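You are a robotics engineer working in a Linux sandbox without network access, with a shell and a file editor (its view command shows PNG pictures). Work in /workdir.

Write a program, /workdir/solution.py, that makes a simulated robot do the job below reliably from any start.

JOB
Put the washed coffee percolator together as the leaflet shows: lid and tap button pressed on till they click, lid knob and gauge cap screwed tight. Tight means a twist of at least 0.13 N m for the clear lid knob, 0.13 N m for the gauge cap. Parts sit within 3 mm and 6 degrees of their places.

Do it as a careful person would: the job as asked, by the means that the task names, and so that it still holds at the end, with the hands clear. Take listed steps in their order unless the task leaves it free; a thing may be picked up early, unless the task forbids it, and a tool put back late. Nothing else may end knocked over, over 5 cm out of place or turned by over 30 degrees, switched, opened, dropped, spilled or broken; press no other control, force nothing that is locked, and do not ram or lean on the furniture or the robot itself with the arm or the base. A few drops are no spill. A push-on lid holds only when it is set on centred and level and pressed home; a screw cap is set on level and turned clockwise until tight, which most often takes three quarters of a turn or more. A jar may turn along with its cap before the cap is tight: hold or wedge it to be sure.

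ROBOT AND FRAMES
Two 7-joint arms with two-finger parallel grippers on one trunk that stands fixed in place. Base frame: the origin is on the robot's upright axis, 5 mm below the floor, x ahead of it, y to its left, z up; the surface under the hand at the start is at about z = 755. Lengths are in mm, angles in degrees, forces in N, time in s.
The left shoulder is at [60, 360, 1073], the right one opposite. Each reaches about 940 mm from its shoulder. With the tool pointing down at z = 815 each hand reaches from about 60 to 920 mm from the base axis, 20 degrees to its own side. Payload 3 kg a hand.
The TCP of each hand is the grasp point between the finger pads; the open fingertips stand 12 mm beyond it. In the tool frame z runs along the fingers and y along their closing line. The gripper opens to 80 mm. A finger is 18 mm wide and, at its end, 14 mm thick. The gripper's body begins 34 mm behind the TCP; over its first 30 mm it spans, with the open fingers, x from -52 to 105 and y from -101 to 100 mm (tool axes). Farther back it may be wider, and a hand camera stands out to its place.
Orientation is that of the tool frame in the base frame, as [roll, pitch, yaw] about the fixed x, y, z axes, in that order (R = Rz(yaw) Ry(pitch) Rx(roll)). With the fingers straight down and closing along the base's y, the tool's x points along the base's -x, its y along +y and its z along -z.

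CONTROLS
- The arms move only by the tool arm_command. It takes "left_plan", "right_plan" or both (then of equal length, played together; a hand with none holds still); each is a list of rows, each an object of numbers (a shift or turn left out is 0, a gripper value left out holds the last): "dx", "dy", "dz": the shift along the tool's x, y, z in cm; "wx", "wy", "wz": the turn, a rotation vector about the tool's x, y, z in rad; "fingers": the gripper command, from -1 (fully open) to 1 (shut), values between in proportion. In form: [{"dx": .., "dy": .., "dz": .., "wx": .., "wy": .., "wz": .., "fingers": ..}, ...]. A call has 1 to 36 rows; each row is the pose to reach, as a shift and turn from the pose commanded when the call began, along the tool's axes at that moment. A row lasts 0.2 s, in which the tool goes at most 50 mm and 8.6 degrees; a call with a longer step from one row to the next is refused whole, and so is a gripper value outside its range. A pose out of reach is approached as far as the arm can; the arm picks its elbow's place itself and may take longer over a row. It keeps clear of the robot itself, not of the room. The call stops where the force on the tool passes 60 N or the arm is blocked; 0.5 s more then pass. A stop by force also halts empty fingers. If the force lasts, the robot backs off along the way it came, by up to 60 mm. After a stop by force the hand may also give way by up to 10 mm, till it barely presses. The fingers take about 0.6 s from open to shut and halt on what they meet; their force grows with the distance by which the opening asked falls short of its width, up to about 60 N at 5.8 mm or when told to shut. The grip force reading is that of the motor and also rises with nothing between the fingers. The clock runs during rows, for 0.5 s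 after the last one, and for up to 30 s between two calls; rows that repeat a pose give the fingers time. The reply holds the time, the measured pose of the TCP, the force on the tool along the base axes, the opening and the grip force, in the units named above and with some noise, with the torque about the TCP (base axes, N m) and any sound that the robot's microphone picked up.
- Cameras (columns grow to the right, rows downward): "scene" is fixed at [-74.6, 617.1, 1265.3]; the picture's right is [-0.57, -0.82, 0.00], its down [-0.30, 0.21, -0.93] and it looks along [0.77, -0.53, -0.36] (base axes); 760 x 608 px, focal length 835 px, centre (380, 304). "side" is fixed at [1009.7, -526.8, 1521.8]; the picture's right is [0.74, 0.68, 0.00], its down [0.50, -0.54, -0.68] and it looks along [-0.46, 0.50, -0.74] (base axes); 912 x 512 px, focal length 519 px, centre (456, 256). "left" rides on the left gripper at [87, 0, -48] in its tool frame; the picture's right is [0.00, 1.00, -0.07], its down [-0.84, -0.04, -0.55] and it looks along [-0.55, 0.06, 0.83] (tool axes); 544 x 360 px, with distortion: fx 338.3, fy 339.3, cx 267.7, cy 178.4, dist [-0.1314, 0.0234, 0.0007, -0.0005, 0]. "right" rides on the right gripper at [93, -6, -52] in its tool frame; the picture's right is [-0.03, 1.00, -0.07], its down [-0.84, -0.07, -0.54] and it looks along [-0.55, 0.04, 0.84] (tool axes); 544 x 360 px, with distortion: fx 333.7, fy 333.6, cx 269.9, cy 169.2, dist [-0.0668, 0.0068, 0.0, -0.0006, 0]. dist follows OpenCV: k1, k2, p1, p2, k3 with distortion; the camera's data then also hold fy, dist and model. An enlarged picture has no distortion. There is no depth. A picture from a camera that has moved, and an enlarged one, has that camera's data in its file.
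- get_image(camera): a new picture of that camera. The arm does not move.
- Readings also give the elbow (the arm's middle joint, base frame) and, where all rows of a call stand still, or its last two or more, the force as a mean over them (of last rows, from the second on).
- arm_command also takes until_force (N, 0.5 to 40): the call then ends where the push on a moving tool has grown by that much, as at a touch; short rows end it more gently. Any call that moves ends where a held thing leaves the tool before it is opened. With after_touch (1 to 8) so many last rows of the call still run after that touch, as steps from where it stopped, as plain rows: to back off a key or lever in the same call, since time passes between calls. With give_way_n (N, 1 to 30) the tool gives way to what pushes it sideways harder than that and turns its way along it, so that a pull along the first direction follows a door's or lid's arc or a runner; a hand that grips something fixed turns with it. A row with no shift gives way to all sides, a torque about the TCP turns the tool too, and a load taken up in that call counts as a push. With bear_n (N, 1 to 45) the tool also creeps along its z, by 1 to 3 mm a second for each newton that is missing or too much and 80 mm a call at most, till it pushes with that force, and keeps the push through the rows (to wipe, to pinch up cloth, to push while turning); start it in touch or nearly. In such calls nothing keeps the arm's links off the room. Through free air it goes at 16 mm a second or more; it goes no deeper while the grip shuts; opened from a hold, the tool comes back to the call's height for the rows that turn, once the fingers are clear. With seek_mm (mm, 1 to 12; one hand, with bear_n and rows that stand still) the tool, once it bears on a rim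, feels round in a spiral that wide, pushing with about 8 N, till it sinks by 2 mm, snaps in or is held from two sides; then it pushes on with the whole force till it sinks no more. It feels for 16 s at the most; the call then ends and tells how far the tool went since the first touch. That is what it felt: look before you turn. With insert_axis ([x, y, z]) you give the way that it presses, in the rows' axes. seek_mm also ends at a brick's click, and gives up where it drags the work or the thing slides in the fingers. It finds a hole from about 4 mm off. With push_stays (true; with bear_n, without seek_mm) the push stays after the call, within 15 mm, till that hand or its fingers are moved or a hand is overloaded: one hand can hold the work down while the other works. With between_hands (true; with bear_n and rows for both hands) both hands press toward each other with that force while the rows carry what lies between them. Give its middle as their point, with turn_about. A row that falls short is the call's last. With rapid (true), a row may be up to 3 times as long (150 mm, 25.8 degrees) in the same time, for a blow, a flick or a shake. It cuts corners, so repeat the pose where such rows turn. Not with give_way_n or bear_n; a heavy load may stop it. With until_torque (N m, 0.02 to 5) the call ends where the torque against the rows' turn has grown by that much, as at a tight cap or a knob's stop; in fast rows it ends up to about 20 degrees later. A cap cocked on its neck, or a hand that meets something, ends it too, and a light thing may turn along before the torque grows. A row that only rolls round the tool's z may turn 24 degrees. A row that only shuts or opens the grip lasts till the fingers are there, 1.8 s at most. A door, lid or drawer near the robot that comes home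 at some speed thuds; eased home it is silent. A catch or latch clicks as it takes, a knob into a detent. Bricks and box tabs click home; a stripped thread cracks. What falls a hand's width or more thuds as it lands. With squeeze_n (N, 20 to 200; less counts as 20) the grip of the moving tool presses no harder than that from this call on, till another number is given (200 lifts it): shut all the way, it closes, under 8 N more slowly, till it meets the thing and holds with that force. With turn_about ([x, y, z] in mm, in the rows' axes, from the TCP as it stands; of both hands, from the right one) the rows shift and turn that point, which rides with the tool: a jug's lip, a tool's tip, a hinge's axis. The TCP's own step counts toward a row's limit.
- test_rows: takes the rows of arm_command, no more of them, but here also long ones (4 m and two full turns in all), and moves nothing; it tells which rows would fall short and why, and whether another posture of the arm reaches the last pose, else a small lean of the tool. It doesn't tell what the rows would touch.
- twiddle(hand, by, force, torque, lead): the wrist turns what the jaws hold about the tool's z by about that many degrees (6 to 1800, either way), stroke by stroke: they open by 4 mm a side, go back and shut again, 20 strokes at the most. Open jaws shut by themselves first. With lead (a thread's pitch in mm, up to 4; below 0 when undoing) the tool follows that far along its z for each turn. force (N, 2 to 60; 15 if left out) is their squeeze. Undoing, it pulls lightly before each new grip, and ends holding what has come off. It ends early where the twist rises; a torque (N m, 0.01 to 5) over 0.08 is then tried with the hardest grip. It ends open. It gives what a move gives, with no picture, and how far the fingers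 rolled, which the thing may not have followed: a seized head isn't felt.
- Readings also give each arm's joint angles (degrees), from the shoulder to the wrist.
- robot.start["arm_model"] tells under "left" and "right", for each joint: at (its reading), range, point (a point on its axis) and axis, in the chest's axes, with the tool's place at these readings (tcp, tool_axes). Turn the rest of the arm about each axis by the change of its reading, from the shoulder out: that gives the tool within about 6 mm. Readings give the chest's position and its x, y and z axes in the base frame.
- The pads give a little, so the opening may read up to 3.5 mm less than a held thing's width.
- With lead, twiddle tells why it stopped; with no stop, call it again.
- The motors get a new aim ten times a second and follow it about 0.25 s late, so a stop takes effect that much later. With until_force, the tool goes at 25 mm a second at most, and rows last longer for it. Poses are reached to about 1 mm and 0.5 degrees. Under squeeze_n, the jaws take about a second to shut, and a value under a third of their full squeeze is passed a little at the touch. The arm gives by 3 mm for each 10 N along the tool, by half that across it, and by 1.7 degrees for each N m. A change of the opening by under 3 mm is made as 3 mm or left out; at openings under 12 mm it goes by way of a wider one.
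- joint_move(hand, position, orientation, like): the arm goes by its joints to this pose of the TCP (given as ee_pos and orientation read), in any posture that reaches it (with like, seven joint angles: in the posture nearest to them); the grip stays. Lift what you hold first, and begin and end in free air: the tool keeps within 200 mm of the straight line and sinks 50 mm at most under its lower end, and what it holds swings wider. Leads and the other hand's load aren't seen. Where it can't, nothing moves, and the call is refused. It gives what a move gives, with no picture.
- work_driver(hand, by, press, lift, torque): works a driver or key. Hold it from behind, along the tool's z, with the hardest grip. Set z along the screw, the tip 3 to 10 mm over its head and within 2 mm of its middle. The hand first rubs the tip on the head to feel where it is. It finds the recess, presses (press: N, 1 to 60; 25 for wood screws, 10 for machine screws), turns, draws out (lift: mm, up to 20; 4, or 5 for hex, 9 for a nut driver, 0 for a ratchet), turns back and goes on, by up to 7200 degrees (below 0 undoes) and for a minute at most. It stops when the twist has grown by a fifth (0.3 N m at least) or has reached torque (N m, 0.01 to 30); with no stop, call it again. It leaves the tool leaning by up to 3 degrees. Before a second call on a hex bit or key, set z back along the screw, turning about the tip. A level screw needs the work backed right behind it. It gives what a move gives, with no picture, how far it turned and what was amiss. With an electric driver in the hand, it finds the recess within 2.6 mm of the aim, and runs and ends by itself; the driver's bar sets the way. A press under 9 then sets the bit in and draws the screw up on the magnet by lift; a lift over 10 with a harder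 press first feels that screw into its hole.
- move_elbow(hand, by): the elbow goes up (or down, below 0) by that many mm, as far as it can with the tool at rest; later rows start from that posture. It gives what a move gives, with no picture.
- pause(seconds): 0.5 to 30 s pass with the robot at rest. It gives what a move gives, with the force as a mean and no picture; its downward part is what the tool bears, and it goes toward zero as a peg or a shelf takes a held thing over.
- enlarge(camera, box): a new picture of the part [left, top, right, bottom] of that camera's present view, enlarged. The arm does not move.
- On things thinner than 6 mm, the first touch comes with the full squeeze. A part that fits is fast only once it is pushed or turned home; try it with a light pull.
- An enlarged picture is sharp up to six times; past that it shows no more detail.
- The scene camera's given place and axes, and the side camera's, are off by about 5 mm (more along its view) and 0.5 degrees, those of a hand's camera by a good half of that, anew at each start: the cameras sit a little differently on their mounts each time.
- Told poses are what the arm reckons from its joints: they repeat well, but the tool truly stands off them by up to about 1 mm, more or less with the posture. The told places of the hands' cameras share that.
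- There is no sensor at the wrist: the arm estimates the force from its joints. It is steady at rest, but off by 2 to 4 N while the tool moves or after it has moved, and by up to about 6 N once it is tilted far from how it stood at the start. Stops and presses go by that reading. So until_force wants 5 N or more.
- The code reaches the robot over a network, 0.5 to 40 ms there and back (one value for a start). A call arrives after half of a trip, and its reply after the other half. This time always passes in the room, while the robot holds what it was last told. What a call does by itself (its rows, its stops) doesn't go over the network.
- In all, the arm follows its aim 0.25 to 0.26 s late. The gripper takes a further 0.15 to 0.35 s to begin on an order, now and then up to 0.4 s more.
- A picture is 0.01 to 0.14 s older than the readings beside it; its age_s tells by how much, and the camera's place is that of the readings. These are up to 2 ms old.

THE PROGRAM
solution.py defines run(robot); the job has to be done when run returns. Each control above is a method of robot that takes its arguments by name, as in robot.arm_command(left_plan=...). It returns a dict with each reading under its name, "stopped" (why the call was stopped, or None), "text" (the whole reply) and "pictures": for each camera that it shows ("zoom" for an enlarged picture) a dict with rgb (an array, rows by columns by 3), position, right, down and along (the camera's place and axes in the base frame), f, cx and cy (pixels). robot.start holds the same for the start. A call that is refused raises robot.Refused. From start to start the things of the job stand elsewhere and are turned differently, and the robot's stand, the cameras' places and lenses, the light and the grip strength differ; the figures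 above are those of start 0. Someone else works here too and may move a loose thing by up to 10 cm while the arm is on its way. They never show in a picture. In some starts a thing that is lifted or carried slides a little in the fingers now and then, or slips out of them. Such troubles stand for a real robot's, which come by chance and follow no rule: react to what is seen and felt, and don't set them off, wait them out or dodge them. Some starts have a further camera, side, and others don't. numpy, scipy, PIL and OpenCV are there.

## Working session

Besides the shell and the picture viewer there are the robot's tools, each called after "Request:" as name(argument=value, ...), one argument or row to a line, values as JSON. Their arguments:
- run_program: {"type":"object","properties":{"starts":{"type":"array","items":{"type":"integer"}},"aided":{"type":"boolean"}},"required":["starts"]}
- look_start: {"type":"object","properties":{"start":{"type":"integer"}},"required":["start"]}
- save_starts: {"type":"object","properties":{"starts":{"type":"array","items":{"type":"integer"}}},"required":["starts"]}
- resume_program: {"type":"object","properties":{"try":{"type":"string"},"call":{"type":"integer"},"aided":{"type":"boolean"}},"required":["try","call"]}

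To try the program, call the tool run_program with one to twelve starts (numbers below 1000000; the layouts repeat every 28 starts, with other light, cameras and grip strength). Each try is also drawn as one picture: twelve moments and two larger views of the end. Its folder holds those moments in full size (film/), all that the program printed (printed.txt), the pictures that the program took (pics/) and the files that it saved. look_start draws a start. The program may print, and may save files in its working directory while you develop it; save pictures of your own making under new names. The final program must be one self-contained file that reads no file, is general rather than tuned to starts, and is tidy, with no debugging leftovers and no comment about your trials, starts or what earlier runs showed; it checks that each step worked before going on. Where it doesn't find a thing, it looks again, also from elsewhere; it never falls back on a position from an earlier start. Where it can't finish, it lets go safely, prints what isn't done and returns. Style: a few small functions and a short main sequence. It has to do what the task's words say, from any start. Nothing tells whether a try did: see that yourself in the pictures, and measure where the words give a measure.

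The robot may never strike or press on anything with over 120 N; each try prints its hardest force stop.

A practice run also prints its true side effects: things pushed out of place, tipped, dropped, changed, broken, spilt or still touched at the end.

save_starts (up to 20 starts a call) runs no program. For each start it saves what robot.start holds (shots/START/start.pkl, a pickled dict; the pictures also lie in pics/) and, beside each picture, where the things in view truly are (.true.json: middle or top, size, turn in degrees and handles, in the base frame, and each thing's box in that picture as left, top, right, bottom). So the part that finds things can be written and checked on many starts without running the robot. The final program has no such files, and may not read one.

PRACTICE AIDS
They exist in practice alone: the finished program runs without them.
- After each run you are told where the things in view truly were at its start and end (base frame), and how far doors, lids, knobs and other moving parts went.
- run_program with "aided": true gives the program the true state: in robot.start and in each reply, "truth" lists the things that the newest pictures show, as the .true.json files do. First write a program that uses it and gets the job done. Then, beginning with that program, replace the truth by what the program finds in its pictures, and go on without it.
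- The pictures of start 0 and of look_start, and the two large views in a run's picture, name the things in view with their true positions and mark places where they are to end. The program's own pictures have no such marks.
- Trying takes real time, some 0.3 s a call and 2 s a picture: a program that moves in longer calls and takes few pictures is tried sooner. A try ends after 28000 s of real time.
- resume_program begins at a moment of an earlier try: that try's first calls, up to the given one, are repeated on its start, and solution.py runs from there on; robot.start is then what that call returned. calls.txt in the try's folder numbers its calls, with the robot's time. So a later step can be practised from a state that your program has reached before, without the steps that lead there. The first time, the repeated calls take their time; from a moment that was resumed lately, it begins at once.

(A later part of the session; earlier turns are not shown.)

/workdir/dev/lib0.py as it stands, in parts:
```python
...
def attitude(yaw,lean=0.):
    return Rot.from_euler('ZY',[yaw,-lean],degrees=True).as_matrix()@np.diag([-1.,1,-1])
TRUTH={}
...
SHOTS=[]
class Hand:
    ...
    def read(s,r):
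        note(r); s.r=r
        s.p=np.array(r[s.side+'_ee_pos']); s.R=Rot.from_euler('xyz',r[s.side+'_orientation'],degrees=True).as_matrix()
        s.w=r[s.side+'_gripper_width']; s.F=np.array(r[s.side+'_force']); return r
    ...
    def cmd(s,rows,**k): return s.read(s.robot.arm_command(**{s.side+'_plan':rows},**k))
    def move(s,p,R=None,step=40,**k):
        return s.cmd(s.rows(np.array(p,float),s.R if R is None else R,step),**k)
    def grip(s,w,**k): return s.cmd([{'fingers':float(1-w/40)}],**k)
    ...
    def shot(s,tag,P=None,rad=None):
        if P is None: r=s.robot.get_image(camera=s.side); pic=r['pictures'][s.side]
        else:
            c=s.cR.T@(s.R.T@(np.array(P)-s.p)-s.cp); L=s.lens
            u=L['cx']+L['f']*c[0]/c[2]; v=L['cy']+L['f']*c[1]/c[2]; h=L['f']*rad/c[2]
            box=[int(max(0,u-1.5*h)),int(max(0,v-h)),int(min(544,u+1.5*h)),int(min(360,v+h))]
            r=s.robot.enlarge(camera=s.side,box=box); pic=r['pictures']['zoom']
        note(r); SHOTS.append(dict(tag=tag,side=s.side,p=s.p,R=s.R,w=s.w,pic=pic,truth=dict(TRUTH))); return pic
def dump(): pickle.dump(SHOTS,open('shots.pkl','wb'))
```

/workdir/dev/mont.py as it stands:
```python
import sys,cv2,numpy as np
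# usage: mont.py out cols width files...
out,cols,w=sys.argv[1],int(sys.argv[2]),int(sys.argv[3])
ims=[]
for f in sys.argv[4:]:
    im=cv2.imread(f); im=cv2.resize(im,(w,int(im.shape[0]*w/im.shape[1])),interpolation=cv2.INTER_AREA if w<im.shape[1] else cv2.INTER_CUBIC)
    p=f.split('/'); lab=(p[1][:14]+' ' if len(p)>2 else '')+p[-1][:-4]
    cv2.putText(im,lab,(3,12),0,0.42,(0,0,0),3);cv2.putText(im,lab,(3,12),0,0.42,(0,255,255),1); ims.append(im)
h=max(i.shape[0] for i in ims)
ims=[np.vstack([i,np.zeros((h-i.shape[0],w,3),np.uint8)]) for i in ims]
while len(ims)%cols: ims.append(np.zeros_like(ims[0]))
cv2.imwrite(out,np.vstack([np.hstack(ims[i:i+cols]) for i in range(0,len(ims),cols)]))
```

Request:
run_program(
  starts=[24],
  aided=true,
)

```text
start 24: the program ran to its end; ended at 70 s after 81 calls; force stops 0; side effects: none; picture: runs/006_start24/film.png
truly, at the start (base frame, mm): coffee percolator middle [661.0, -27.0, 849.0], turned 178.0 degrees; pump stem middle [703.0, 278.0, 830.0], turned -41.0 degrees; basket spring middle [705.0, 131.0, 759.0], turned -95.0 degrees; brass collar middle [879.0, 169.0, 755.0], turned 75.0 degrees; coffee basket middle [780.0, 186.0, 771.0], turned -46.0 degrees; spreader plate middle [872.0, 288.0, 758.0], turned -89.0 degrees; gauge tube middle [678.0, -325.0, 816.0], turned -171.0 degrees; percolator lid middle [776.0, -283.0, 766.0], turned -55.0 degrees; clear lid knob middle [660.0, -227.0, 764.0], turned -53.0 degrees; gauge cap middle [583.0, -314.0, 763.0], turned 105.0 degrees; tap button middle [597.0, -230.0, 761.0], turned 43.0 degrees; green parts tray middle [719.0, -278.0, 757.0], turned -95.0 degrees; green parts tray middle [796.0, 223.0, 752.0], turned -94.0 degrees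; coffee percolator leaflet middle [994.0, -45.0, 1032.0], turned -97.0 degrees
truly, at the end (base frame, mm): coffee percolator middle [661.0, -27.0, 849.0], turned 178.0 degrees; pump stem middle [703.0, 278.0, 830.0], turned -41.0 degrees; basket spring middle [705.0, 131.0, 759.0], turned -95.0 degrees; brass collar middle [879.0, 169.0, 755.0], turned 75.0 degrees; coffee basket middle [780.0, 186.0, 771.0], turned -46.0 degrees; spreader plate middle [872.0, 288.0, 758.0], turned -89.0 degrees; gauge tube middle [678.0, -325.0, 816.0], turned -171.0 degrees; percolator lid middle [776.0, -283.0, 766.0], turned -55.0 degrees; clear lid knob middle [660.0, -227.0, 764.0], turned -53.0 degrees; gauge cap middle [583.0, -314.0, 763.0], turned 105.0 degrees; tap button middle [597.0, -230.0, 761.0], turned 43.0 degrees; green parts tray middle [719.0, -278.0, 757.0], turned -95.0 degrees; green parts tray middle [796.0, 223.0, 752.0], turned -94.0 degrees
truly, parts that move: cheese grater crank turns from 0 (shut) to 360 (open) degrees: -0 at the start, -0 to -0 on the way, -0 at the end; mash mill crank turns from 0 (shut) to 360 (open) degrees: -0 at the start, -0 to -0 on the way, -0 at the end
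t a number from 0 to 360
[250, 150, 280, 170] 14.04 times; it has an f, cx and cy of its own {'f': 4655.7, 'cx': 599.6, 'cy': 492.7} (358, 544, 3)
[100.5, 100.5, 150.2, 300] 1.74 times; it has an f, cx and cy of its own {'f': 578.6, 'cx': 540.8, 'cy': 146.5} (358, 544, 3)
 t 36.6 [ 466.5 -327.4  868. ] [-179.8, 50.3, -179.7] F [-0.4 -2.1  3.1] T [0.17, 0.24, 0.06] w 80.1 0.1  ["right joints allow a turn about the tool's z of: [230.0, -150.0]"]
 t 37.9 [ 480.8 -242.9  865.8] [179.8, 49.6, 179.6] F [-1.3 -4.8  1.3] T [0.48, -0.14, 0.35] w 80.1 0.1  ["right joints allow a turn about the tool's z of: [220.0, -170.0]"]
 t 38.8 [ 543.7 -241.5  869.4] [-179.6, 49.9, -179.5] F [-1.2 -2.8  3.3] T [0.39, 0.22, 0.19] w 80.1 0.0  ["right joints allow a turn about the tool's z of: [230.0, -160.0]"]
 t 39.8 [ 583.8 -301.7  895.7] [179.8, 50.3, 179.8] F [-0.4 -1.   2.4] T [0.31, 0.12, 0.01] w 80.1 0.1  ["right joints allow a turn about the tool's z of: [250.0, -150.0]"]
 t 40.7 [ 561.5 -338.8  921.2] [179.9, 49.9, 179.8] F [-0.9 -1.9  0.9] T [0.45, -0.05, -0.02] w 80.1 0.1  ["right joints allow a turn about the tool's z of: [260.0, -150.0]"]
 t 56.2 [592.5 152.3 856.6] [-179.5, 49.7, 165.2] F [-1.1 -2.8 -3.8] T [0.33, -0.43, 0.27] w 80.1 0.0  ["left joints allow a turn about the tool's z of: [360.0, -50.0]"]
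 t 57.1 [593.6 224.  890.8] [180.0, 50.0, 164.7] F [-0.3 -3.6 -5.5] T [0.58, -0.49, 0.16] w 80.1 0.0  ["left joints allow a turn about the tool's z of: [350.0, -50.0]"]
 t 58.1 [583.9 301.9 890.2] [180.0, 50.0, 165.1] F [ 1.6 -4.1 -4.3] T [0.35, -0.36, 0.47] w 80.1 0.0  ["left joints allow a turn about the tool's z of: [340.0, -60.0]"]
 t 59.1 [629.2 335.7 894. ] [-180.0, 49.9, 165.1] F [ 1.1 -4.1 -5.8] T [0.47, -0.52, 0.33] w 80.1 0.1  ["left joints allow a turn about the tool's z of: [330.0, -70.0]"]
 t 63.9 [471.7  51.4 938.1] [-179.8, 45.0, 160.4] F [ 0.  -3.  -3.9] T [0.46, -0.33, 0.13] w 80.1 0.0  ["left joints allow a turn about the tool's z of: [340.0, -40.0]"]
 t 67.4 [479.8 249.2 999.9] [-180.0, 0.0, 179.8] F [ 1.1 -2.8 -0.8] T [0.43, 0.37, -0.04] w 39.9 0.0  ["left joints allow a turn about the tool's z of: [270.0, -90.0]"]
 t 68.4 [479.8 249.2 999.9] [-180.0, 0.0, 179.8] F [ 1.1 -2.7 -0.8] T [0.42, 0.37, -0.05] w 20.1 0.1  ["left joints allow a turn about the tool's z of: [270.0, -90.0]"]
 t 69.5 [479.8 249.2 999.9] [-180.0, 0.0, 179.8] F [ 1.1 -2.8 -0.8] T [0.44, 0.38, -0.05] w 0.0 40.3  ["left joints allow a turn about the tool's z of: [270.0, -90.0]"]
```

```bash
cd /workdir; head -2 runs/006_start24/printed.txt; python3 dev/mont.py dev/m.png 5 400 $(ls runs/006_start24/pics/*zoom.png | tail -23 | sed -n '1,6p;12,23p') $(ls runs/006_start24/pics/*left.png | tail -3 | head -2)
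```

```text
{'position': array([ 407.8,  344.6, 1150.6]), 'right': array([-0.0169,  0.9983,  0.0554]), 'down': array([ 0.8264, -0.0173,  0.5627]), 'along': array([ 0.5627,  0.0554, -0.8248]), 'f': 307.9, 'cx': 287.7, 'cy': 181.7, 'age_s': 0.096} {'position': array([ 568.3,  127.9, 1138.6]), 'right': array([-0.0168,  0.9982,  0.058 ]), 'down': array([ 0.8274, -0.0186,  0.5613]), 'along': array([ 0.5613,  0.0574, -0.8256]), 'f': 331.6, 'cx': 288.3, 'cy': 182.3, 'fy': 331.7, 'dist': array([-0.0678,  0.011 ,  0.0003,  0.0009,  0.    ]), 'model': 'radial', 'age_s': 0.095}
[200, 300, 350, 400] 400 is not a number from 0 to 360
```

View /workdir/dev/m.png

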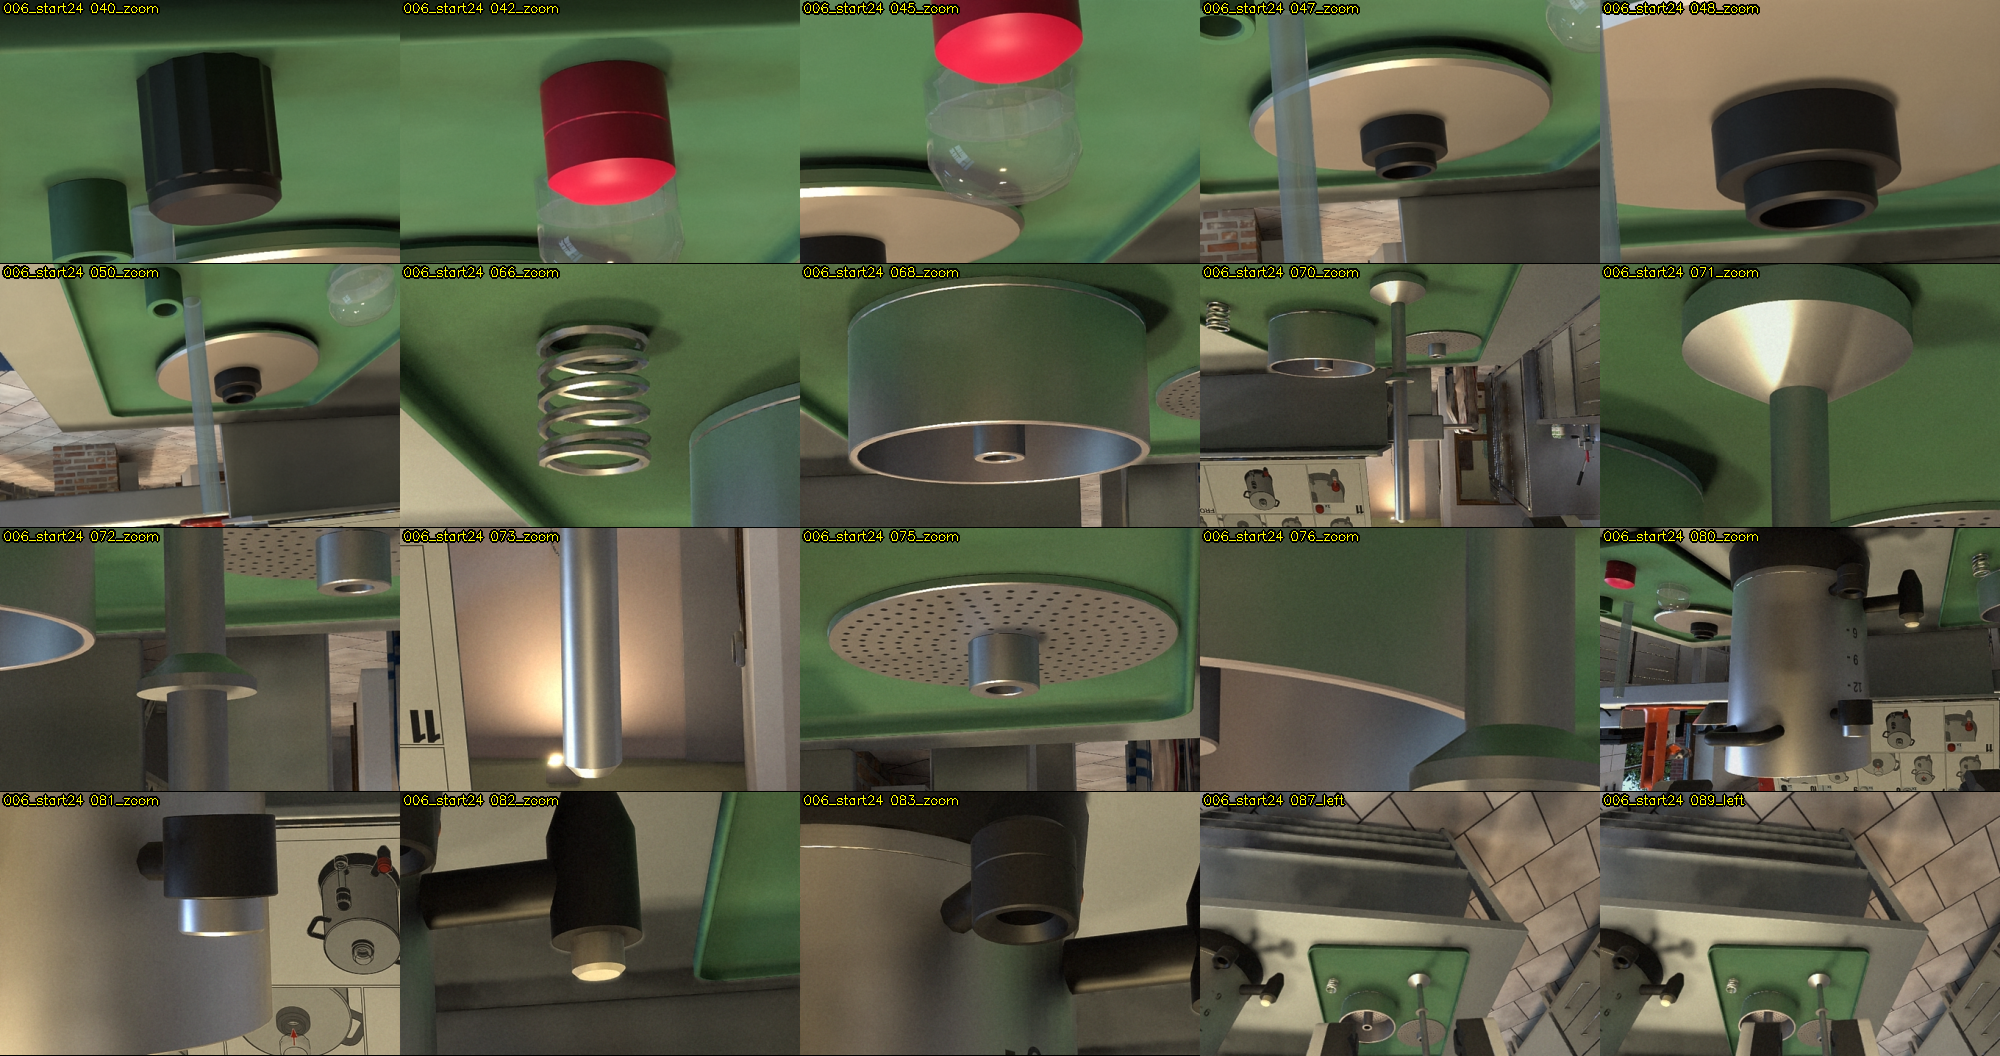

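```bash
cd /workdir; cat > dev/vis0.py <<'E'
import numpy as np, cv2
from scipy.spatial.transform import Rotation as Rot
UP=np.array([0,0,1.])
def unit(v): return v/(np.linalg.norm(v,axis=-1,keepdims=True)+1e-12)
def turn(w): return Rot.from_rotvec(w,degrees=True).as_matrix()
class View:
    def __init__(s,pic,mount):
        s.pic,s.mount=pic,mount; s.rgb=pic['rgb']; s.f=pic['f']; s.c=np.array([pic['cx'],pic['cy']])-.5
        s.R0=np.column_stack([pic['right'],pic['down'],pic['along']])
        g=cv2.GaussianBlur(np.sqrt(s.rgb.astype('f')+30)*22,(0,0),1.0)
        s.grad=np.dstack([cv2.Sobel(g,cv2.CV_32F,1,0)/8,cv2.Sobel(g,cv2.CV_32F,0,1)/8])
        s.noise=max(.25,float(np.percentile(np.linalg.norm(s.grad,axis=2),25))); s.update()
    def update(s):
        s.eye=s.pic['position']+s.R0@s.mount[:3]; s.R=s.R0@turn(s.mount[3:])
    def project(s,P):
        c=(P-s.eye)@s.R
        return s.c+s.f*c[...,:2]/np.maximum(c[...,2:],1.)
    def edges(s,uv,n,reach):
        t=np.arange(-reach,reach+.1,.5); q=(uv[:,None]+t[:,None]*n[:,None]).astype('f')
        gx,gy=(cv2.remap(np.ascontiguousarray(s.grad[...,k:k+3]),q,None,cv2.INTER_CUBIC) for k in(0,3))
        nx,ny=n[:,0,None,None],n[:,1,None,None]
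        a=((gx*nx+gy*ny)**2).sum(2); b=((gx*ny-gy*nx)**2).sum(2); m=np.sqrt(a)
        l,c,r=m[:,:-2],m[:,1:-1],m[:,2:]
        peak=(c>l)&(c>=r)
        at=t[1:-1]+np.where(peak,.25*(l-r)/np.minimum(l-2*c+r,-1e-6),0)
        agree=np.clip((a-3*b)/(a+b+1e-6),0,1)[:,1:-1]
        return at,peak*agree*c**2/(c**2+(3*s.noise)**2)*(c/(c+4))**.5
class Shape:
    def __init__(s,profile,rings=None,walls=None):
        s.profile=p=np.array(profile,float)
        s.rings=[i for i in range(len(p)) if p[i,0]>0] if rings is None else rings
        s.walls=[i for i in range(len(p)-1) if p[i+1,1]-p[i,1]>2.5] if walls is None else walls
        s.z0=p[:,1].min()-2; s.size=np.hypot(2*p[:,0].max(),np.ptp(p[:,1]))
        s.solid=np.zeros((int(np.ptp(p[:,1])*8)+34,int(p[:,0].max()*8)+18),np.uint8)
        cv2.fillPoly(s.solid,[np.round((p-[0,s.z0])*8).astype(np.int32)],1); s.solid=cv2.erode(s.solid,np.ones((3,3)))
    def outline(s,eye,step):
        """edge points and tangents in own frame"""
        az,d=np.arctan2(eye[1],eye[0]),np.hypot(eye[0],eye[1]); P,T,I=[],[],[]
        for i in s.rings:
            r,z=s.profile[i]; n=int(np.clip(6.3*r/step,12,90)); a=az+np.arange(n)*2*np.pi/n
            P.append(np.c_[r*np.cos(a),r*np.sin(a),np.full(n,z)]); T.append(np.c_[-np.sin(a),np.cos(a),0*a]); I.append(np.full(n,i))
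        for i in s.walls:
            (r0,z0),(r1,z1)=s.profile[i:i+2]; k=(r1-r0)/(z1-z0); c=(r0+k*(eye[2]-z0))/d
            if abs(c)>=1: continue
            n=int(np.clip(abs(z1-z0)*d/np.linalg.norm(eye)/step,1,40)); u=(np.arange(n)+.5)/n; r,z=r0+u*(r1-r0),z0+u*(z1-z0)
            for a in(az+np.arccos(c),az-np.arccos(c)):
                P.append(np.c_[r*np.cos(a),r*np.sin(a),z]); T.append(np.tile([k*np.cos(a),k*np.sin(a),1],(n,1))); I.append(i+u)
        P,T,I=np.vstack(P),np.vstack(T),np.concatenate(I)
        Q=P[:,None]+unit(eye-P)[:,None]*np.arange(.7,s.size,.8)[:,None]
        iz=np.clip((Q[...,2]-s.z0)*8+.5,0,s.solid.shape[0]-1).astype(int); ir=np.clip(np.hypot(Q[...,0],Q[...,1])*8+.5,0,s.solid.shape[1]-1).astype(int)
        ok=~s.solid[iz,ir].any(1)
        return P[ok],T[ok],I[ok]
def fit(groups,x0,spread,blurs=(6,4,3,2,1.5,1,.7,.7),hook=None):
    """groups: (view, shape, place) with place(x,P,I)->world"""
    x=np.array(x0,float); spread=np.array(spread,float); data=[]
    def pixels(x):
        if hook: hook(x)
        return [v.project(place(x,P,I)) for v,place,P,T,I in data]
    for it,blur in enumerate(blurs):
        if hook: hook(x)
        if it in(0,len(blurs)//2):
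            data=[]
            for v,sh,place in groups:
                F=place(x,np.vstack([np.zeros(3),np.eye(3)]),None); eye=np.linalg.solve((F[1:]-F[0]).T,v.eye-F[0])
                P,T,I=sh.outline(eye,5*np.linalg.norm(eye)/v.f); uv=v.project(place(x,P,I))
                ok=((uv>3)&(uv<np.array(v.rgb.shape[1::-1])-4)).all(1)
                if ok.any(): data.append((v,place,P[ok],T[ok],I[ok]))
        uv=pixels(x); ns=[unit(v.project(place(x,P+.1*T,I))-u)[:,::-1]*[1,-1] for (v,place,P,T,I),u in zip(data,uv)]
        E=[d[0].edges(u,n,round(3*blur)+2) for d,u,n in zip(data,uv,ns)]
        at,st=np.vstack([e[0] for e in E]),np.vstack([e[1] for e in E]); n=np.vstack(ns); U=np.vstack(uv)
        J=np.column_stack([((np.vstack(pixels(x+1e-3*d))-U)*n).sum(1)*1e3 for d in np.diag(spread)])
        dx=np.zeros(len(x))
        for _ in range(6):
            k=st*np.exp(-.5*((at-(J@dx)[:,None])/blur)**2); tot=k.sum(1)
            aim=(k*at).sum(1)/(tot+1e-9); w=tot/(tot+.15)
            H=(J.T*w)@J/(4*blur**2)+np.eye(len(x))
            dx=np.linalg.solve(H,(J.T*w)@aim/(4*blur**2)-(x-x0)/spread)
        res=aim-J@dx; x=x+dx*spread
    uv=pixels(x)
    return x,dict(w=w,rms=np.sqrt((w*res**2).sum()/w.sum()),sd=np.sqrt(np.diag(np.linalg.inv(H)))*spread,uv=uv,views=[d[0] for d in data],score=w.mean())
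def draw(info,zoom=1):
    out={};k=0
    for v,uv in zip(info['views'],info['uv']):
        im=out.setdefault(id(v),cv2.resize(v.rgb[...,::-1],None,fx=zoom,fy=zoom,interpolation=cv2.INTER_CUBIC))
        for p in uv:
            cv2.circle(im,tuple(np.round(((p+.5)*zoom-.5)*16).astype(int).tolist()),16,(0,255,0) if info['w'][k]>.5 else (0,0,255),-1,cv2.LINE_AA,4);k+=1
    return list(out.values())
def sheet(ims,cols,fn='dev/m.png',w=None):
    if w: ims=[cv2.resize(i,(w,int(i.shape[0]*w/i.shape[1])),interpolation=cv2.INTER_AREA) for i in ims]
    H=max(i.shape[0] for i in ims);W=max(i.shape[1] for i in ims)
    ims=[cv2.copyMakeBorder(i,0,H-i.shape[0],0,W-i.shape[1],0) for i in ims]
    while len(ims)%cols: ims.append(ims[0]*0)
    cv2.imwrite(fn,np.vstack([np.hstack(ims[i:i+cols]) for i in range(0,len(ims),cols)]))
E
cat > dev/cal0.py <<'E'
import sys,pickle; sys.path.insert(0,'dev')
from vis0 import *
np.set_printoptions(precision=2,suppress=True,linewidth=150)
S=pickle.load(open('runs/005_start24/shots.pkl','rb'))+pickle.load(open('runs/006_start24/shots.pkl','rb'))
M={}
for side in('left','right'):
    mount=np.zeros(6); V=[View(s['pic'],mount) for s in S if s['tag']=='rim' and s['side']==side]
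    rim=Shape([(69.5,0),(67,0)])
    def place(x,P,I):
        P=P.copy()
        if I is not None: P[:,:2]*=np.where(I==0,x[3]/69.5,x[4]/67)[:,None]
        return P+x[:3]
    def hook(x):
        mount[:]=x[5:]
        for v in V: v.update()
    x,info=fit([(v,rim,place) for v in V],[660,-51,954,69.5,67,0,0,0,0,0,0],[10,10,10,1,1,3,3,3,.4,.4,.4],blurs=(8,6,4,3,2,1.5,1,.7,.5,.5),hook=hook)
    print(side,x,info['sd'],info['rms'],info['score']); M[side]=mount.copy()
    for v in V:
        y,i2=fit([(v,rim,lambda y,P,I:place(np.r_[y,x[3:]],P,I))],x[:3],[3,3,3],blurs=(1,.7,.5)); print('  ',y-x[:3],round(i2['rms'],2))
pickle.dump(M,open('dev/mount24.pkl','wb'))
E
python3 dev/cal0.py
```

```text
left [660.48 -51.8  954.6   68.44  68.43   6.49   0.98  -5.19   0.22  -0.96  -0.02] [0.05 0.05 0.24 0.18 0.18 0.24 0.23 0.69 0.04 0.06 0.12] 0.48804322253745763 0.6426145600926381
   [ 0.46  0.33 -0.13] 0.52
   [-0.32 -0.86 -1.08] 0.33
   [0.28 0.46 0.65] 0.53
   [-0.18 -0.42 -1.14] 0.45
   [ 0.15  0.19 -0.69] 0.37
   [-0.09  0.14  0.14] 0.39
   [-0.08  0.41 -0.1 ] 0.45
right [661.19 -53.22 951.74  66.43  66.42   1.39   3.21  -6.53   0.59  -0.53  -0.55] [0.06 0.06 0.2  0.18 0.18 0.26 0.23 0.67 0.05 0.06 0.15] 0.4618481995344062 0.6610180357997107
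   [ 0.46  0.19 -0.19] 0.44
   [0.   0.   0.17] 0.46
   [-0.5  -0.55 -0.52] 0.4
   [-0.15 -0.75 -1.49] 0.44
   [-0.39  0.26  0.35] 0.45
   [ 0.07 -0.24 -0.03] 0.39
   [ 0.15  0.12 -0.  ] 0.4
```

```bash
cd /workdir; python3 - <<'E'
s=open('dev/cal0.py').read()
s=s.replace("[10,10,10,1,1,3,3,3,.4,.4,.4],blurs=(8,6,4,3,2,1.5,1,.7,.5,.5),hook=hook)","[10,10,10,.001,.001,3,3,3,.4,.4,.4],blurs=(8,6,4,3,2,1.5,1,.7,.5,.5),hook=hook)\n    print(x,info['rms']); x,info=fit([(v,rim,place) for v in V],x,[10,10,10,1,1,3,3,3,.4,.4,.4],blurs=(1,.7,.7,.5,.5),hook=hook); sheet(draw(info,2)[:2],2)")
s=s.replace('954,69.5,67,','954,69.3,66.6,')
open('dev/cal0.py','w').write(s)
E
python3 dev/cal0.py
```

```text
[659.95 -52.67 951.5   69.3   66.6    3.89  -4.39   2.35  -0.59  -0.58   0.57] 0.5590475325121022
left [659.92 -52.73 951.34  68.45  65.88   3.83  -4.27   5.14  -0.56  -0.59   0.64] [0.05 0.05 0.24 0.17 0.17 0.21 0.22 0.62 0.04 0.05 0.12] 0.5444261672720843 0.6601743976395603
   [0.44 0.6  1.01] 0.46
   [-0.5   0.22  0.02] 0.49
   [-0.   -0.17  0.32] 0.45
   [ 0.31 -0.32 -0.2 ] 0.43
   [-0.04  0.13 -0.05] 0.42
   [ 0.15  0.1  -0.18] 0.54
   [ 0.05 -0.04 -0.19] 0.45
[660.27 -52.86 954.11  69.3   66.6   -0.1    1.74  -9.89   0.19  -0.16   0.6 ] 0.5111290126128573
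right [660.14 -52.82 953.69  67.12  64.58  -2.65   1.34  -2.56   0.14   0.43   0.63] [0.05 0.05 0.18 0.16 0.16 0.22 0.2  0.6  0.04 0.05 0.14] 0.4757535819667957 0.6908396281627306
   [ 0.06 -0.07  0.72] 0.43
   [ 0.43  0.5  -0.58] 0.47
   [-0.79 -0.13 -2.27] 0.39
   [-0.05 -0.06 -0.48] 0.47
   [ 0.03 -0.11 -0.02] 0.42
   [-0.45  0.19  0.35] 0.49
   [ 0.13 -0.01 -0.36] 0.39
```

View /workdir/dev/m.png

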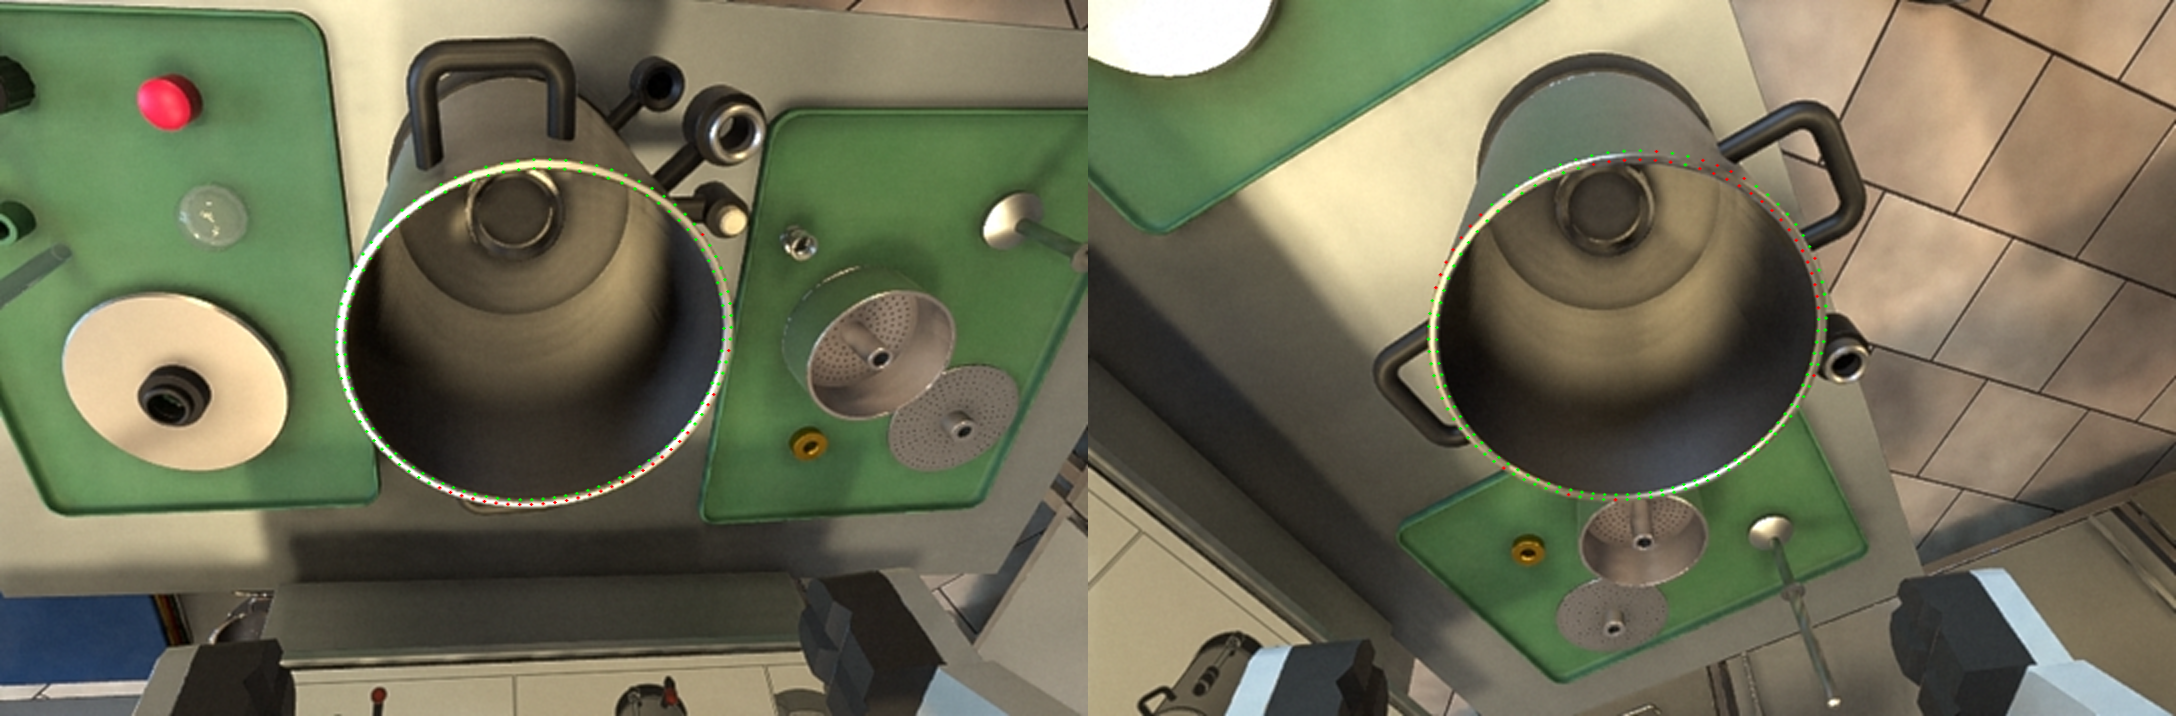

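```bash
cd /workdir; cat > dev/e3.py <<'E'
def run(robot):
    L,Rh=Hand(robot,'left'),Hand(robot,'right')
    t=TRUTH['coffee percolator']; y=np.radians(t['yaw']); z0,z1=t['foot_top_z']
    tapdir=np.array([np.sin(y),-np.cos(y),0]); C=np.array(t['centre'])-25.5*tapdir; C[2]=z1
    Rh.move([480,-380,1100])
    for H,sg in((L,-1),(Rh,1)):
        H.move(H.p+[0,0,30])
        for yaw,lean,d,off,lat in [(0,0,220,0,0),(60,0,220,0,0),(110,0,220,0,0),(-40,0,220,0,0),(30,-25,200,0,0),(30,30,220,0,0),(30,0,320,0,0),(30,0,180,0,0),(30,0,260,-12,80),(30,0,260,-12,-80),(30,0,260,15,0)]:
            p,R=H.aim(C,sg*yaw,lean,d,off); p=p+R[:,1]*lat
            H.move(p,R); p1=H.p;R1=H.R; H.shot('early',C,110)
            H.cmd([{'dx':0.}]); H.shot('rim',C,110); print((p1-p).round(1),(H.p-p).round(1),Rot.from_matrix(R1.T@H.R).as_rotvec(degrees=True).round(2),(SHOTS[-1]['pic']['position']-SHOTS[-2]['pic']['position']).round(1))
        for w in (60,30,10): H.grip(w); H.shot('fingers',H.p+H.R[:,2]*25,35)
        H.move([480,-sg*380,1100],attitude(0))
    dump()
E
cat dev/lib0.py dev/e3.py > solution.py
```

```text
(no output)
```

Request:
run_program(
  starts=[24],
  aided=true,
)

```text
start 24: the program ran to its end; ended at 77 s after 105 calls; force stops 0; side effects: none; picture: runs/007_start24/film.png
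truly, at the start (base frame, mm): coffee percolator middle [661.0, -27.0, 849.0], turned 178.0 degrees; pump stem middle [703.0, 278.0, 830.0], turned -41.0 degrees; basket spring middle [705.0, 131.0, 759.0], turned -95.0 degrees; brass collar middle [879.0, 169.0, 755.0], turned 75.0 degrees; coffee basket middle [780.0, 186.0, 771.0], turned -46.0 degrees; spreader plate middle [872.0, 288.0, 758.0], turned -89.0 degrees; gauge tube middle [678.0, -325.0, 816.0], turned -171.0 degrees; percolator lid middle [776.0, -283.0, 766.0], turned -55.0 degrees; clear lid knob middle [660.0, -227.0, 764.0], turned -53.0 degrees; gauge cap middle [583.0, -314.0, 763.0], turned 105.0 degrees; tap button middle [597.0, -230.0, 761.0], turned 43.0 degrees; green parts tray middle [719.0, -278.0, 757.0], turned -95.0 degrees; green parts tray middle [796.0, 223.0, 752.0], turned -94.0 degrees; coffee percolator leaflet middle [994.0, -45.0, 1032.0], turned -97.0 degrees
truly, at the end (base frame, mm): coffee percolator middle [661.0, -27.0, 849.0], turned 178.0 degrees; pump stem middle [703.0, 278.0, 830.0], turned -41.0 degrees; basket spring middle [705.0, 131.0, 759.0], turned -95.0 degrees; brass collar middle [879.0, 169.0, 755.0], turned 75.0 degrees; coffee basket middle [780.0, 186.0, 771.0], turned -46.0 degrees; spreader plate middle [872.0, 288.0, 758.0], turned -89.0 degrees; gauge tube middle [678.0, -325.0, 816.0], turned -171.0 degrees; percolator lid middle [776.0, -283.0, 766.0], turned -55.0 degrees; clear lid knob middle [660.0, -227.0, 764.0], turned -53.0 degrees; gauge cap middle [583.0, -314.0, 763.0], turned 105.0 degrees; tap button middle [597.0, -230.0, 761.0], turned 43.0 degrees; green parts tray middle [719.0, -278.0, 757.0], turned -95.0 degrees
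[-0.3  0.3 -0.6] [ 0.3  0.2 -1.1] [ 0.1 -0.   0.1] [ 0.5  0.1 -0.4]
[-0.8 -0.3  0.7] [-0.5 -0.1  0.6] [ 0.   0.  -0.2] [0.2 0.1 0.1]
[ 0.5  0.3 -0.2] [ 0.4  0.2 -0.3] [ 0.   0.  -0.2] [-0.5  0.  -0.1]
[-0.7  0.4 -0. ] [-0.6  0.5 -0. ] [-0.   0.   0.3] [-0.2  0.3  0.1]
[-26.9  -2.8  10.9] [-27.3  -2.5  11.1] [-0.07  0.01 -0.2 ] [-0.5 -0.1  0.6]
[ 0.  -0.4  0.6] [-0.2  0.1  0.5] [-0.05  0.2  -0.09] [-0.7  0.3  0.2]
[-0.7 -0.8 -0.3] [-0.6 -0.7 -0.3] [-0.  -0.1 -0. ] [ 0.1  0.  -0.1]
[-0.3  0.2  1.6] [ 0.3  0.9 -0.2] [0. 0. 0.] [ 1.1  0.3 -1.6]
[ 0.4 -0.8 -1. ] [-0.6 -0.4  0.6] [-0.1 -0.1  0.5] [-0.8  1.2  1.4]
[ 1.1 -0.3  0.9] [ 1.2 -0.6  0.3] [0.2 0.1 0.1] [ 0.   0.1 -0.2]
[-0.3  0.3 -0.1] [-0.3  0.2  0. ] [-0.   0.1  0. ] [0.  0.  0.2]
[-0.6  0.   0.6] [-0.5  0.6  0. ] [-0.2 -0.1  0. ] [-0.2 -0.2 -0.6]
[-0.   0.2  0.2] [0.1 0.1 0.3] [-0.  -0.   0.2] [-0.4  0.   0.1]
[ 0.3 -0.1  0.3] [ 0.2 -0.1  0.3] [ 0.1 -0.   0.2] [-0.3 -0.2  0. ]
[-0.3  0.  -0.9] [-0.1 -0.1 -0.8] [-0.1  0.1 -0.2] [ 0.  -0.3  0.2]
[-16.2  -1.2   4.2] [-16.6  -1.1   3.9] [0.07 0.1  0.09] [-0.4  0.1  0. ]
[-0.1 -0.6  0.4] [ 0.2 -0.3  0.6] [0.1 0.2 0. ] [0.7 0.4 0.5]
[-0.5 -1.  -0.1] [-0.5  0.4 -0.5] [ 0.1  0.1 -0.1] [ 0.1  1.  -0.3]
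[-0.1  0.1  0.3] [-0.1  0.1  0.4] [-0.  -0.1  0.1] [-0.2  0.1  0. ]
[ 0.1 -1.1 -0.1] [-0.1 -0.3  0.1] [-0.1 -0.1 -0.1] [0.2 0.3 0.4]
[-0.6  0.2 -1.3] [-0.4  0.  -1.5] [ 0.1 -0.   0.1] [ 0.3  0.  -0.2]
[-0.4  0.4  0.8] [-0.   0.2  0.5] [0.  0.1 0. ] [ 0.5 -0.2 -0.1]
```

```bash
cd /workdir; python3 - <<'E'
s=open('dev/vis0.py').read()
s=s.replace("def edges(s,uv,n,reach):","def edges(s,uv,n,reach,sign):")
s=s.replace("peak=(c>l)&(c>=r)","peak=(c>l)&(c>=r)&((gx*nx+gy*ny).sum(2)[:,1:-1]*sign[:,None]>=0)")
s=s.replace("rings=None,walls=None):","rings=None,walls=None,signs={}):\n        s.signs=signs")
s=s.replace("data.append((v,place,P[ok],T[ok],I[ok]))","data.append((v,place,P[ok],T[ok],I[ok])); sg.append(np.array([sh.signs.get(i,0) for i in I[ok]]))")
s=s.replace("            data=[]\n","            data=[];sg=[]\n")
s=s.replace("round(3*blur)+2) for d,u,n in zip(data,uv,ns)]","round(3*blur)+2,g) for d,u,n,g in zip(data,uv,ns,sg)]")
open('dev/vis0.py','w').write(s)
E
cat > dev/cal0.py <<'E'
import sys,pickle; sys.path.insert(0,'dev')
from vis0 import *
np.set_printoptions(precision=2,suppress=True,linewidth=150)
S=pickle.load(open('runs/007_start24/shots.pkl','rb'))
M={}
for side in('left','right'):
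    mount=np.zeros(6); V=[View(s['pic'],mount) for s in S if s['tag']=='rim' and s['side']==side]
    rim=Shape([(69.5,0),(67,0)],signs={0:1,1:-1})
    def place(x,P,I):
        P=P.copy()
        if I is not None: P[:,:2]*=np.where(I==0,x[3]/69.5,x[4]/67)[:,None]
        return P+x[:3]
    def hook(x):
        mount[:]=x[5:]
        for v in V: v.update()
    x,info=fit([(v,rim,place) for v in V],[660,-51,954,69.,66.5,0,0,0,0,0,0],[10,10,10,1,1,3,3,3,.4,.4,.4],blurs=(8,6,4,3,2,1.5,1,.7,.7,.7),hook=hook)
    print(side,x,info['sd'],info['rms'],info['score']); M[side]=mount.copy()
    for v in V:
        y,i2=fit([(v,rim,lambda y,P,I:place(np.r_[y,x[3:]],P,I))],x[:3],[3,3,3],blurs=(1,.7,.5)); print('  ',y-x[:3],round(i2['rms'],2),round(i2['score'],2))
pickle.dump(M,open('dev/mount24.pkl','wb'))
sheet([s['pic']['rgb'][...,::-1] for s in S if s['tag']=='fingers'],3)
E
python3 dev/cal0.py
```

```text
left [660.04 -52.39 953.07  67.86  65.31   3.18  -1.6    5.69  -0.17  -0.28  -0.06] [0.06 0.06 0.23 0.06 0.06 0.17 0.24 0.24 0.04 0.04 0.03] 0.5615471871338905 0.77115445963829
   [-0.08 -0.05  0.08] 0.46 0.77
   [ 0.05 -0.02 -0.19] 0.51 0.68
   [-0.09 -0.16 -0.15] 0.44 0.68
   [ 0.15  0.2  -0.39] 0.47 0.73
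   [ 0.22 -0.09 -0.23] 0.39 0.71
   [ 0.19 -0.27 -0.18] 0.56 0.66
   [-0.09  0.09  0.21] 0.45 0.79
   [ 0.22 -0.1   0.04] 0.55 0.65
   [-0.09 -0.18  0.32] 0.41 0.68
   [0.14 0.06 0.26] 0.45 0.74
   [ 0.12  0.09 -0.12] 0.47 0.74
right [660.05 -52.64 953.2   67.95  65.26  -1.83   1.42  -5.53   0.25   0.29  -0.02] [0.07 0.07 0.2  0.07 0.06 0.2  0.23 0.25 0.04 0.04 0.04] 0.5057742203129912 0.7716218758518268
   [-0.33  0.04  0.32] 0.41 0.79
   [ 0.07 -0.04 -0.46] 0.41 0.65
   [-0.23  0.13 -0.71] 0.33 0.7
   [-0.3   0.02  0.26] 0.46 0.76
   [0.19 0.07 0.42] 0.42 0.77
   [ 0.02 -0.07  0.23] 0.45 0.75
   [ 0.06  0.16 -0.29] 0.39 0.77
   [ 0.21 -0.09 -0.07] 0.45 0.67
   [-0.03  0.07  0.16] 0.42 0.75
   [ 0.07  0.19 -0.28] 0.44 0.68
   [ 0.12  0.05 -0.02] 0.41 0.78
```

View /workdir/dev/m.png

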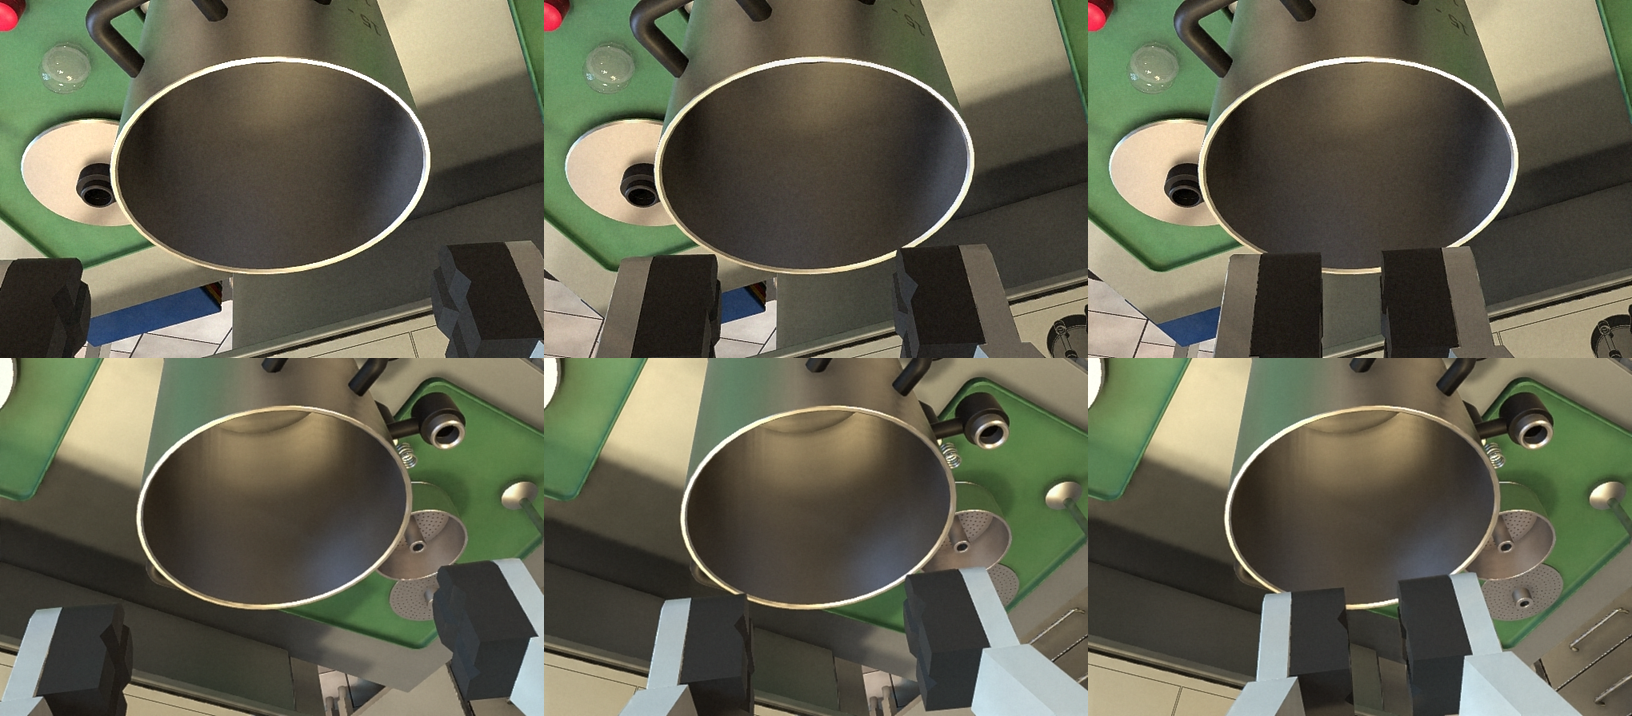

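```bash
cd /workdir; cat > dev/prof.py <<'E'
import sys,pickle; sys.path.insert(0,'dev')
from vis0 import *
M=pickle.load(open('dev/mount24.pkl','rb'))
S=pickle.load(open('runs/005_start24/shots.pkl','rb'))+pickle.load(open('runs/006_start24/shots.pkl','rb'))
def rect(s,base,half,zc,px=380):
    v=View(s['pic'],M[s['side']]); d=unit((base-v.eye)*[1,1,0]); e=np.cross(d,UP); k=px/2/half
    a,b=np.meshgrid((np.arange(px)-px/2)/k,zc-(np.arange(px)-px/2)/k)
    im=cv2.remap(v.rgb[...,::-1].copy(),v.project(base+a[...,None]*e+b[...,None]*UP).astype('f'),None,cv2.INTER_CUBIC)
    im=(255*(im/255.)**.65).astype(np.uint8); g=im.copy(); st=5 if half<40 else 10
    for r in range(-200,300,st):
        x=int(round(px/2+r*k)); y=int(round(px/2-(r-zc)*k))
        cv2.line(g,(x,0),(x,px),(255,255,0)); cv2.line(g,(0,y),(px,y),(255,255,0))
    im=cv2.addWeighted(im,.8,g,.2,0)
    for r in range(-200,300,st):
        x=int(round(px/2+r*k)); y=int(round(px/2-(r-zc)*k))
        cv2.putText(im,str(abs(r)),(x-7,px-3),0,.35,(0,255,255)); cv2.putText(im,str(r),(0,y+4),0,.35,(0,255,255))
    return im
T=S[-1]['truth']
def B(n): return np.r_[T[n]['centre'][:2],749.6]
def sh(n): return [s for s in S if s['tag']==n]
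C=np.array([660.05,-52.5,744.5]); 
def pol(r,a): return C+r*np.array([np.cos(np.radians(88+a)),np.sin(np.radians(88+a)),0])
if __name__=='__main__':
  ims=[rect(sh(n)[k],B(n),h,z) for n,k,h,z in [('gauge cap',-1,22,14),('tap button',-1,22,14),('clear lid knob',-1,24,14),('percolator lid',-1,24,20),('percolator lid',-2,76,20),('basket spring',-1,16,10),('coffee basket',-1,56,20),('spreader plate',-1,24,10),('pump stem',-3,24,10),('pump stem',-2,20,65),('pump stem',-1,16,150),('brass collar',0,20,5)]]
  ims+=[rect(sh('G')[-1],pol(94,45),24,170),rect(sh('T')[-1],pol(112,0),36,60),rect(sh('G2')[-1],pol(94,45),24,60)]
  sheet(ims,5)
E
python3 dev/prof.py
```

```text
(no output)
```

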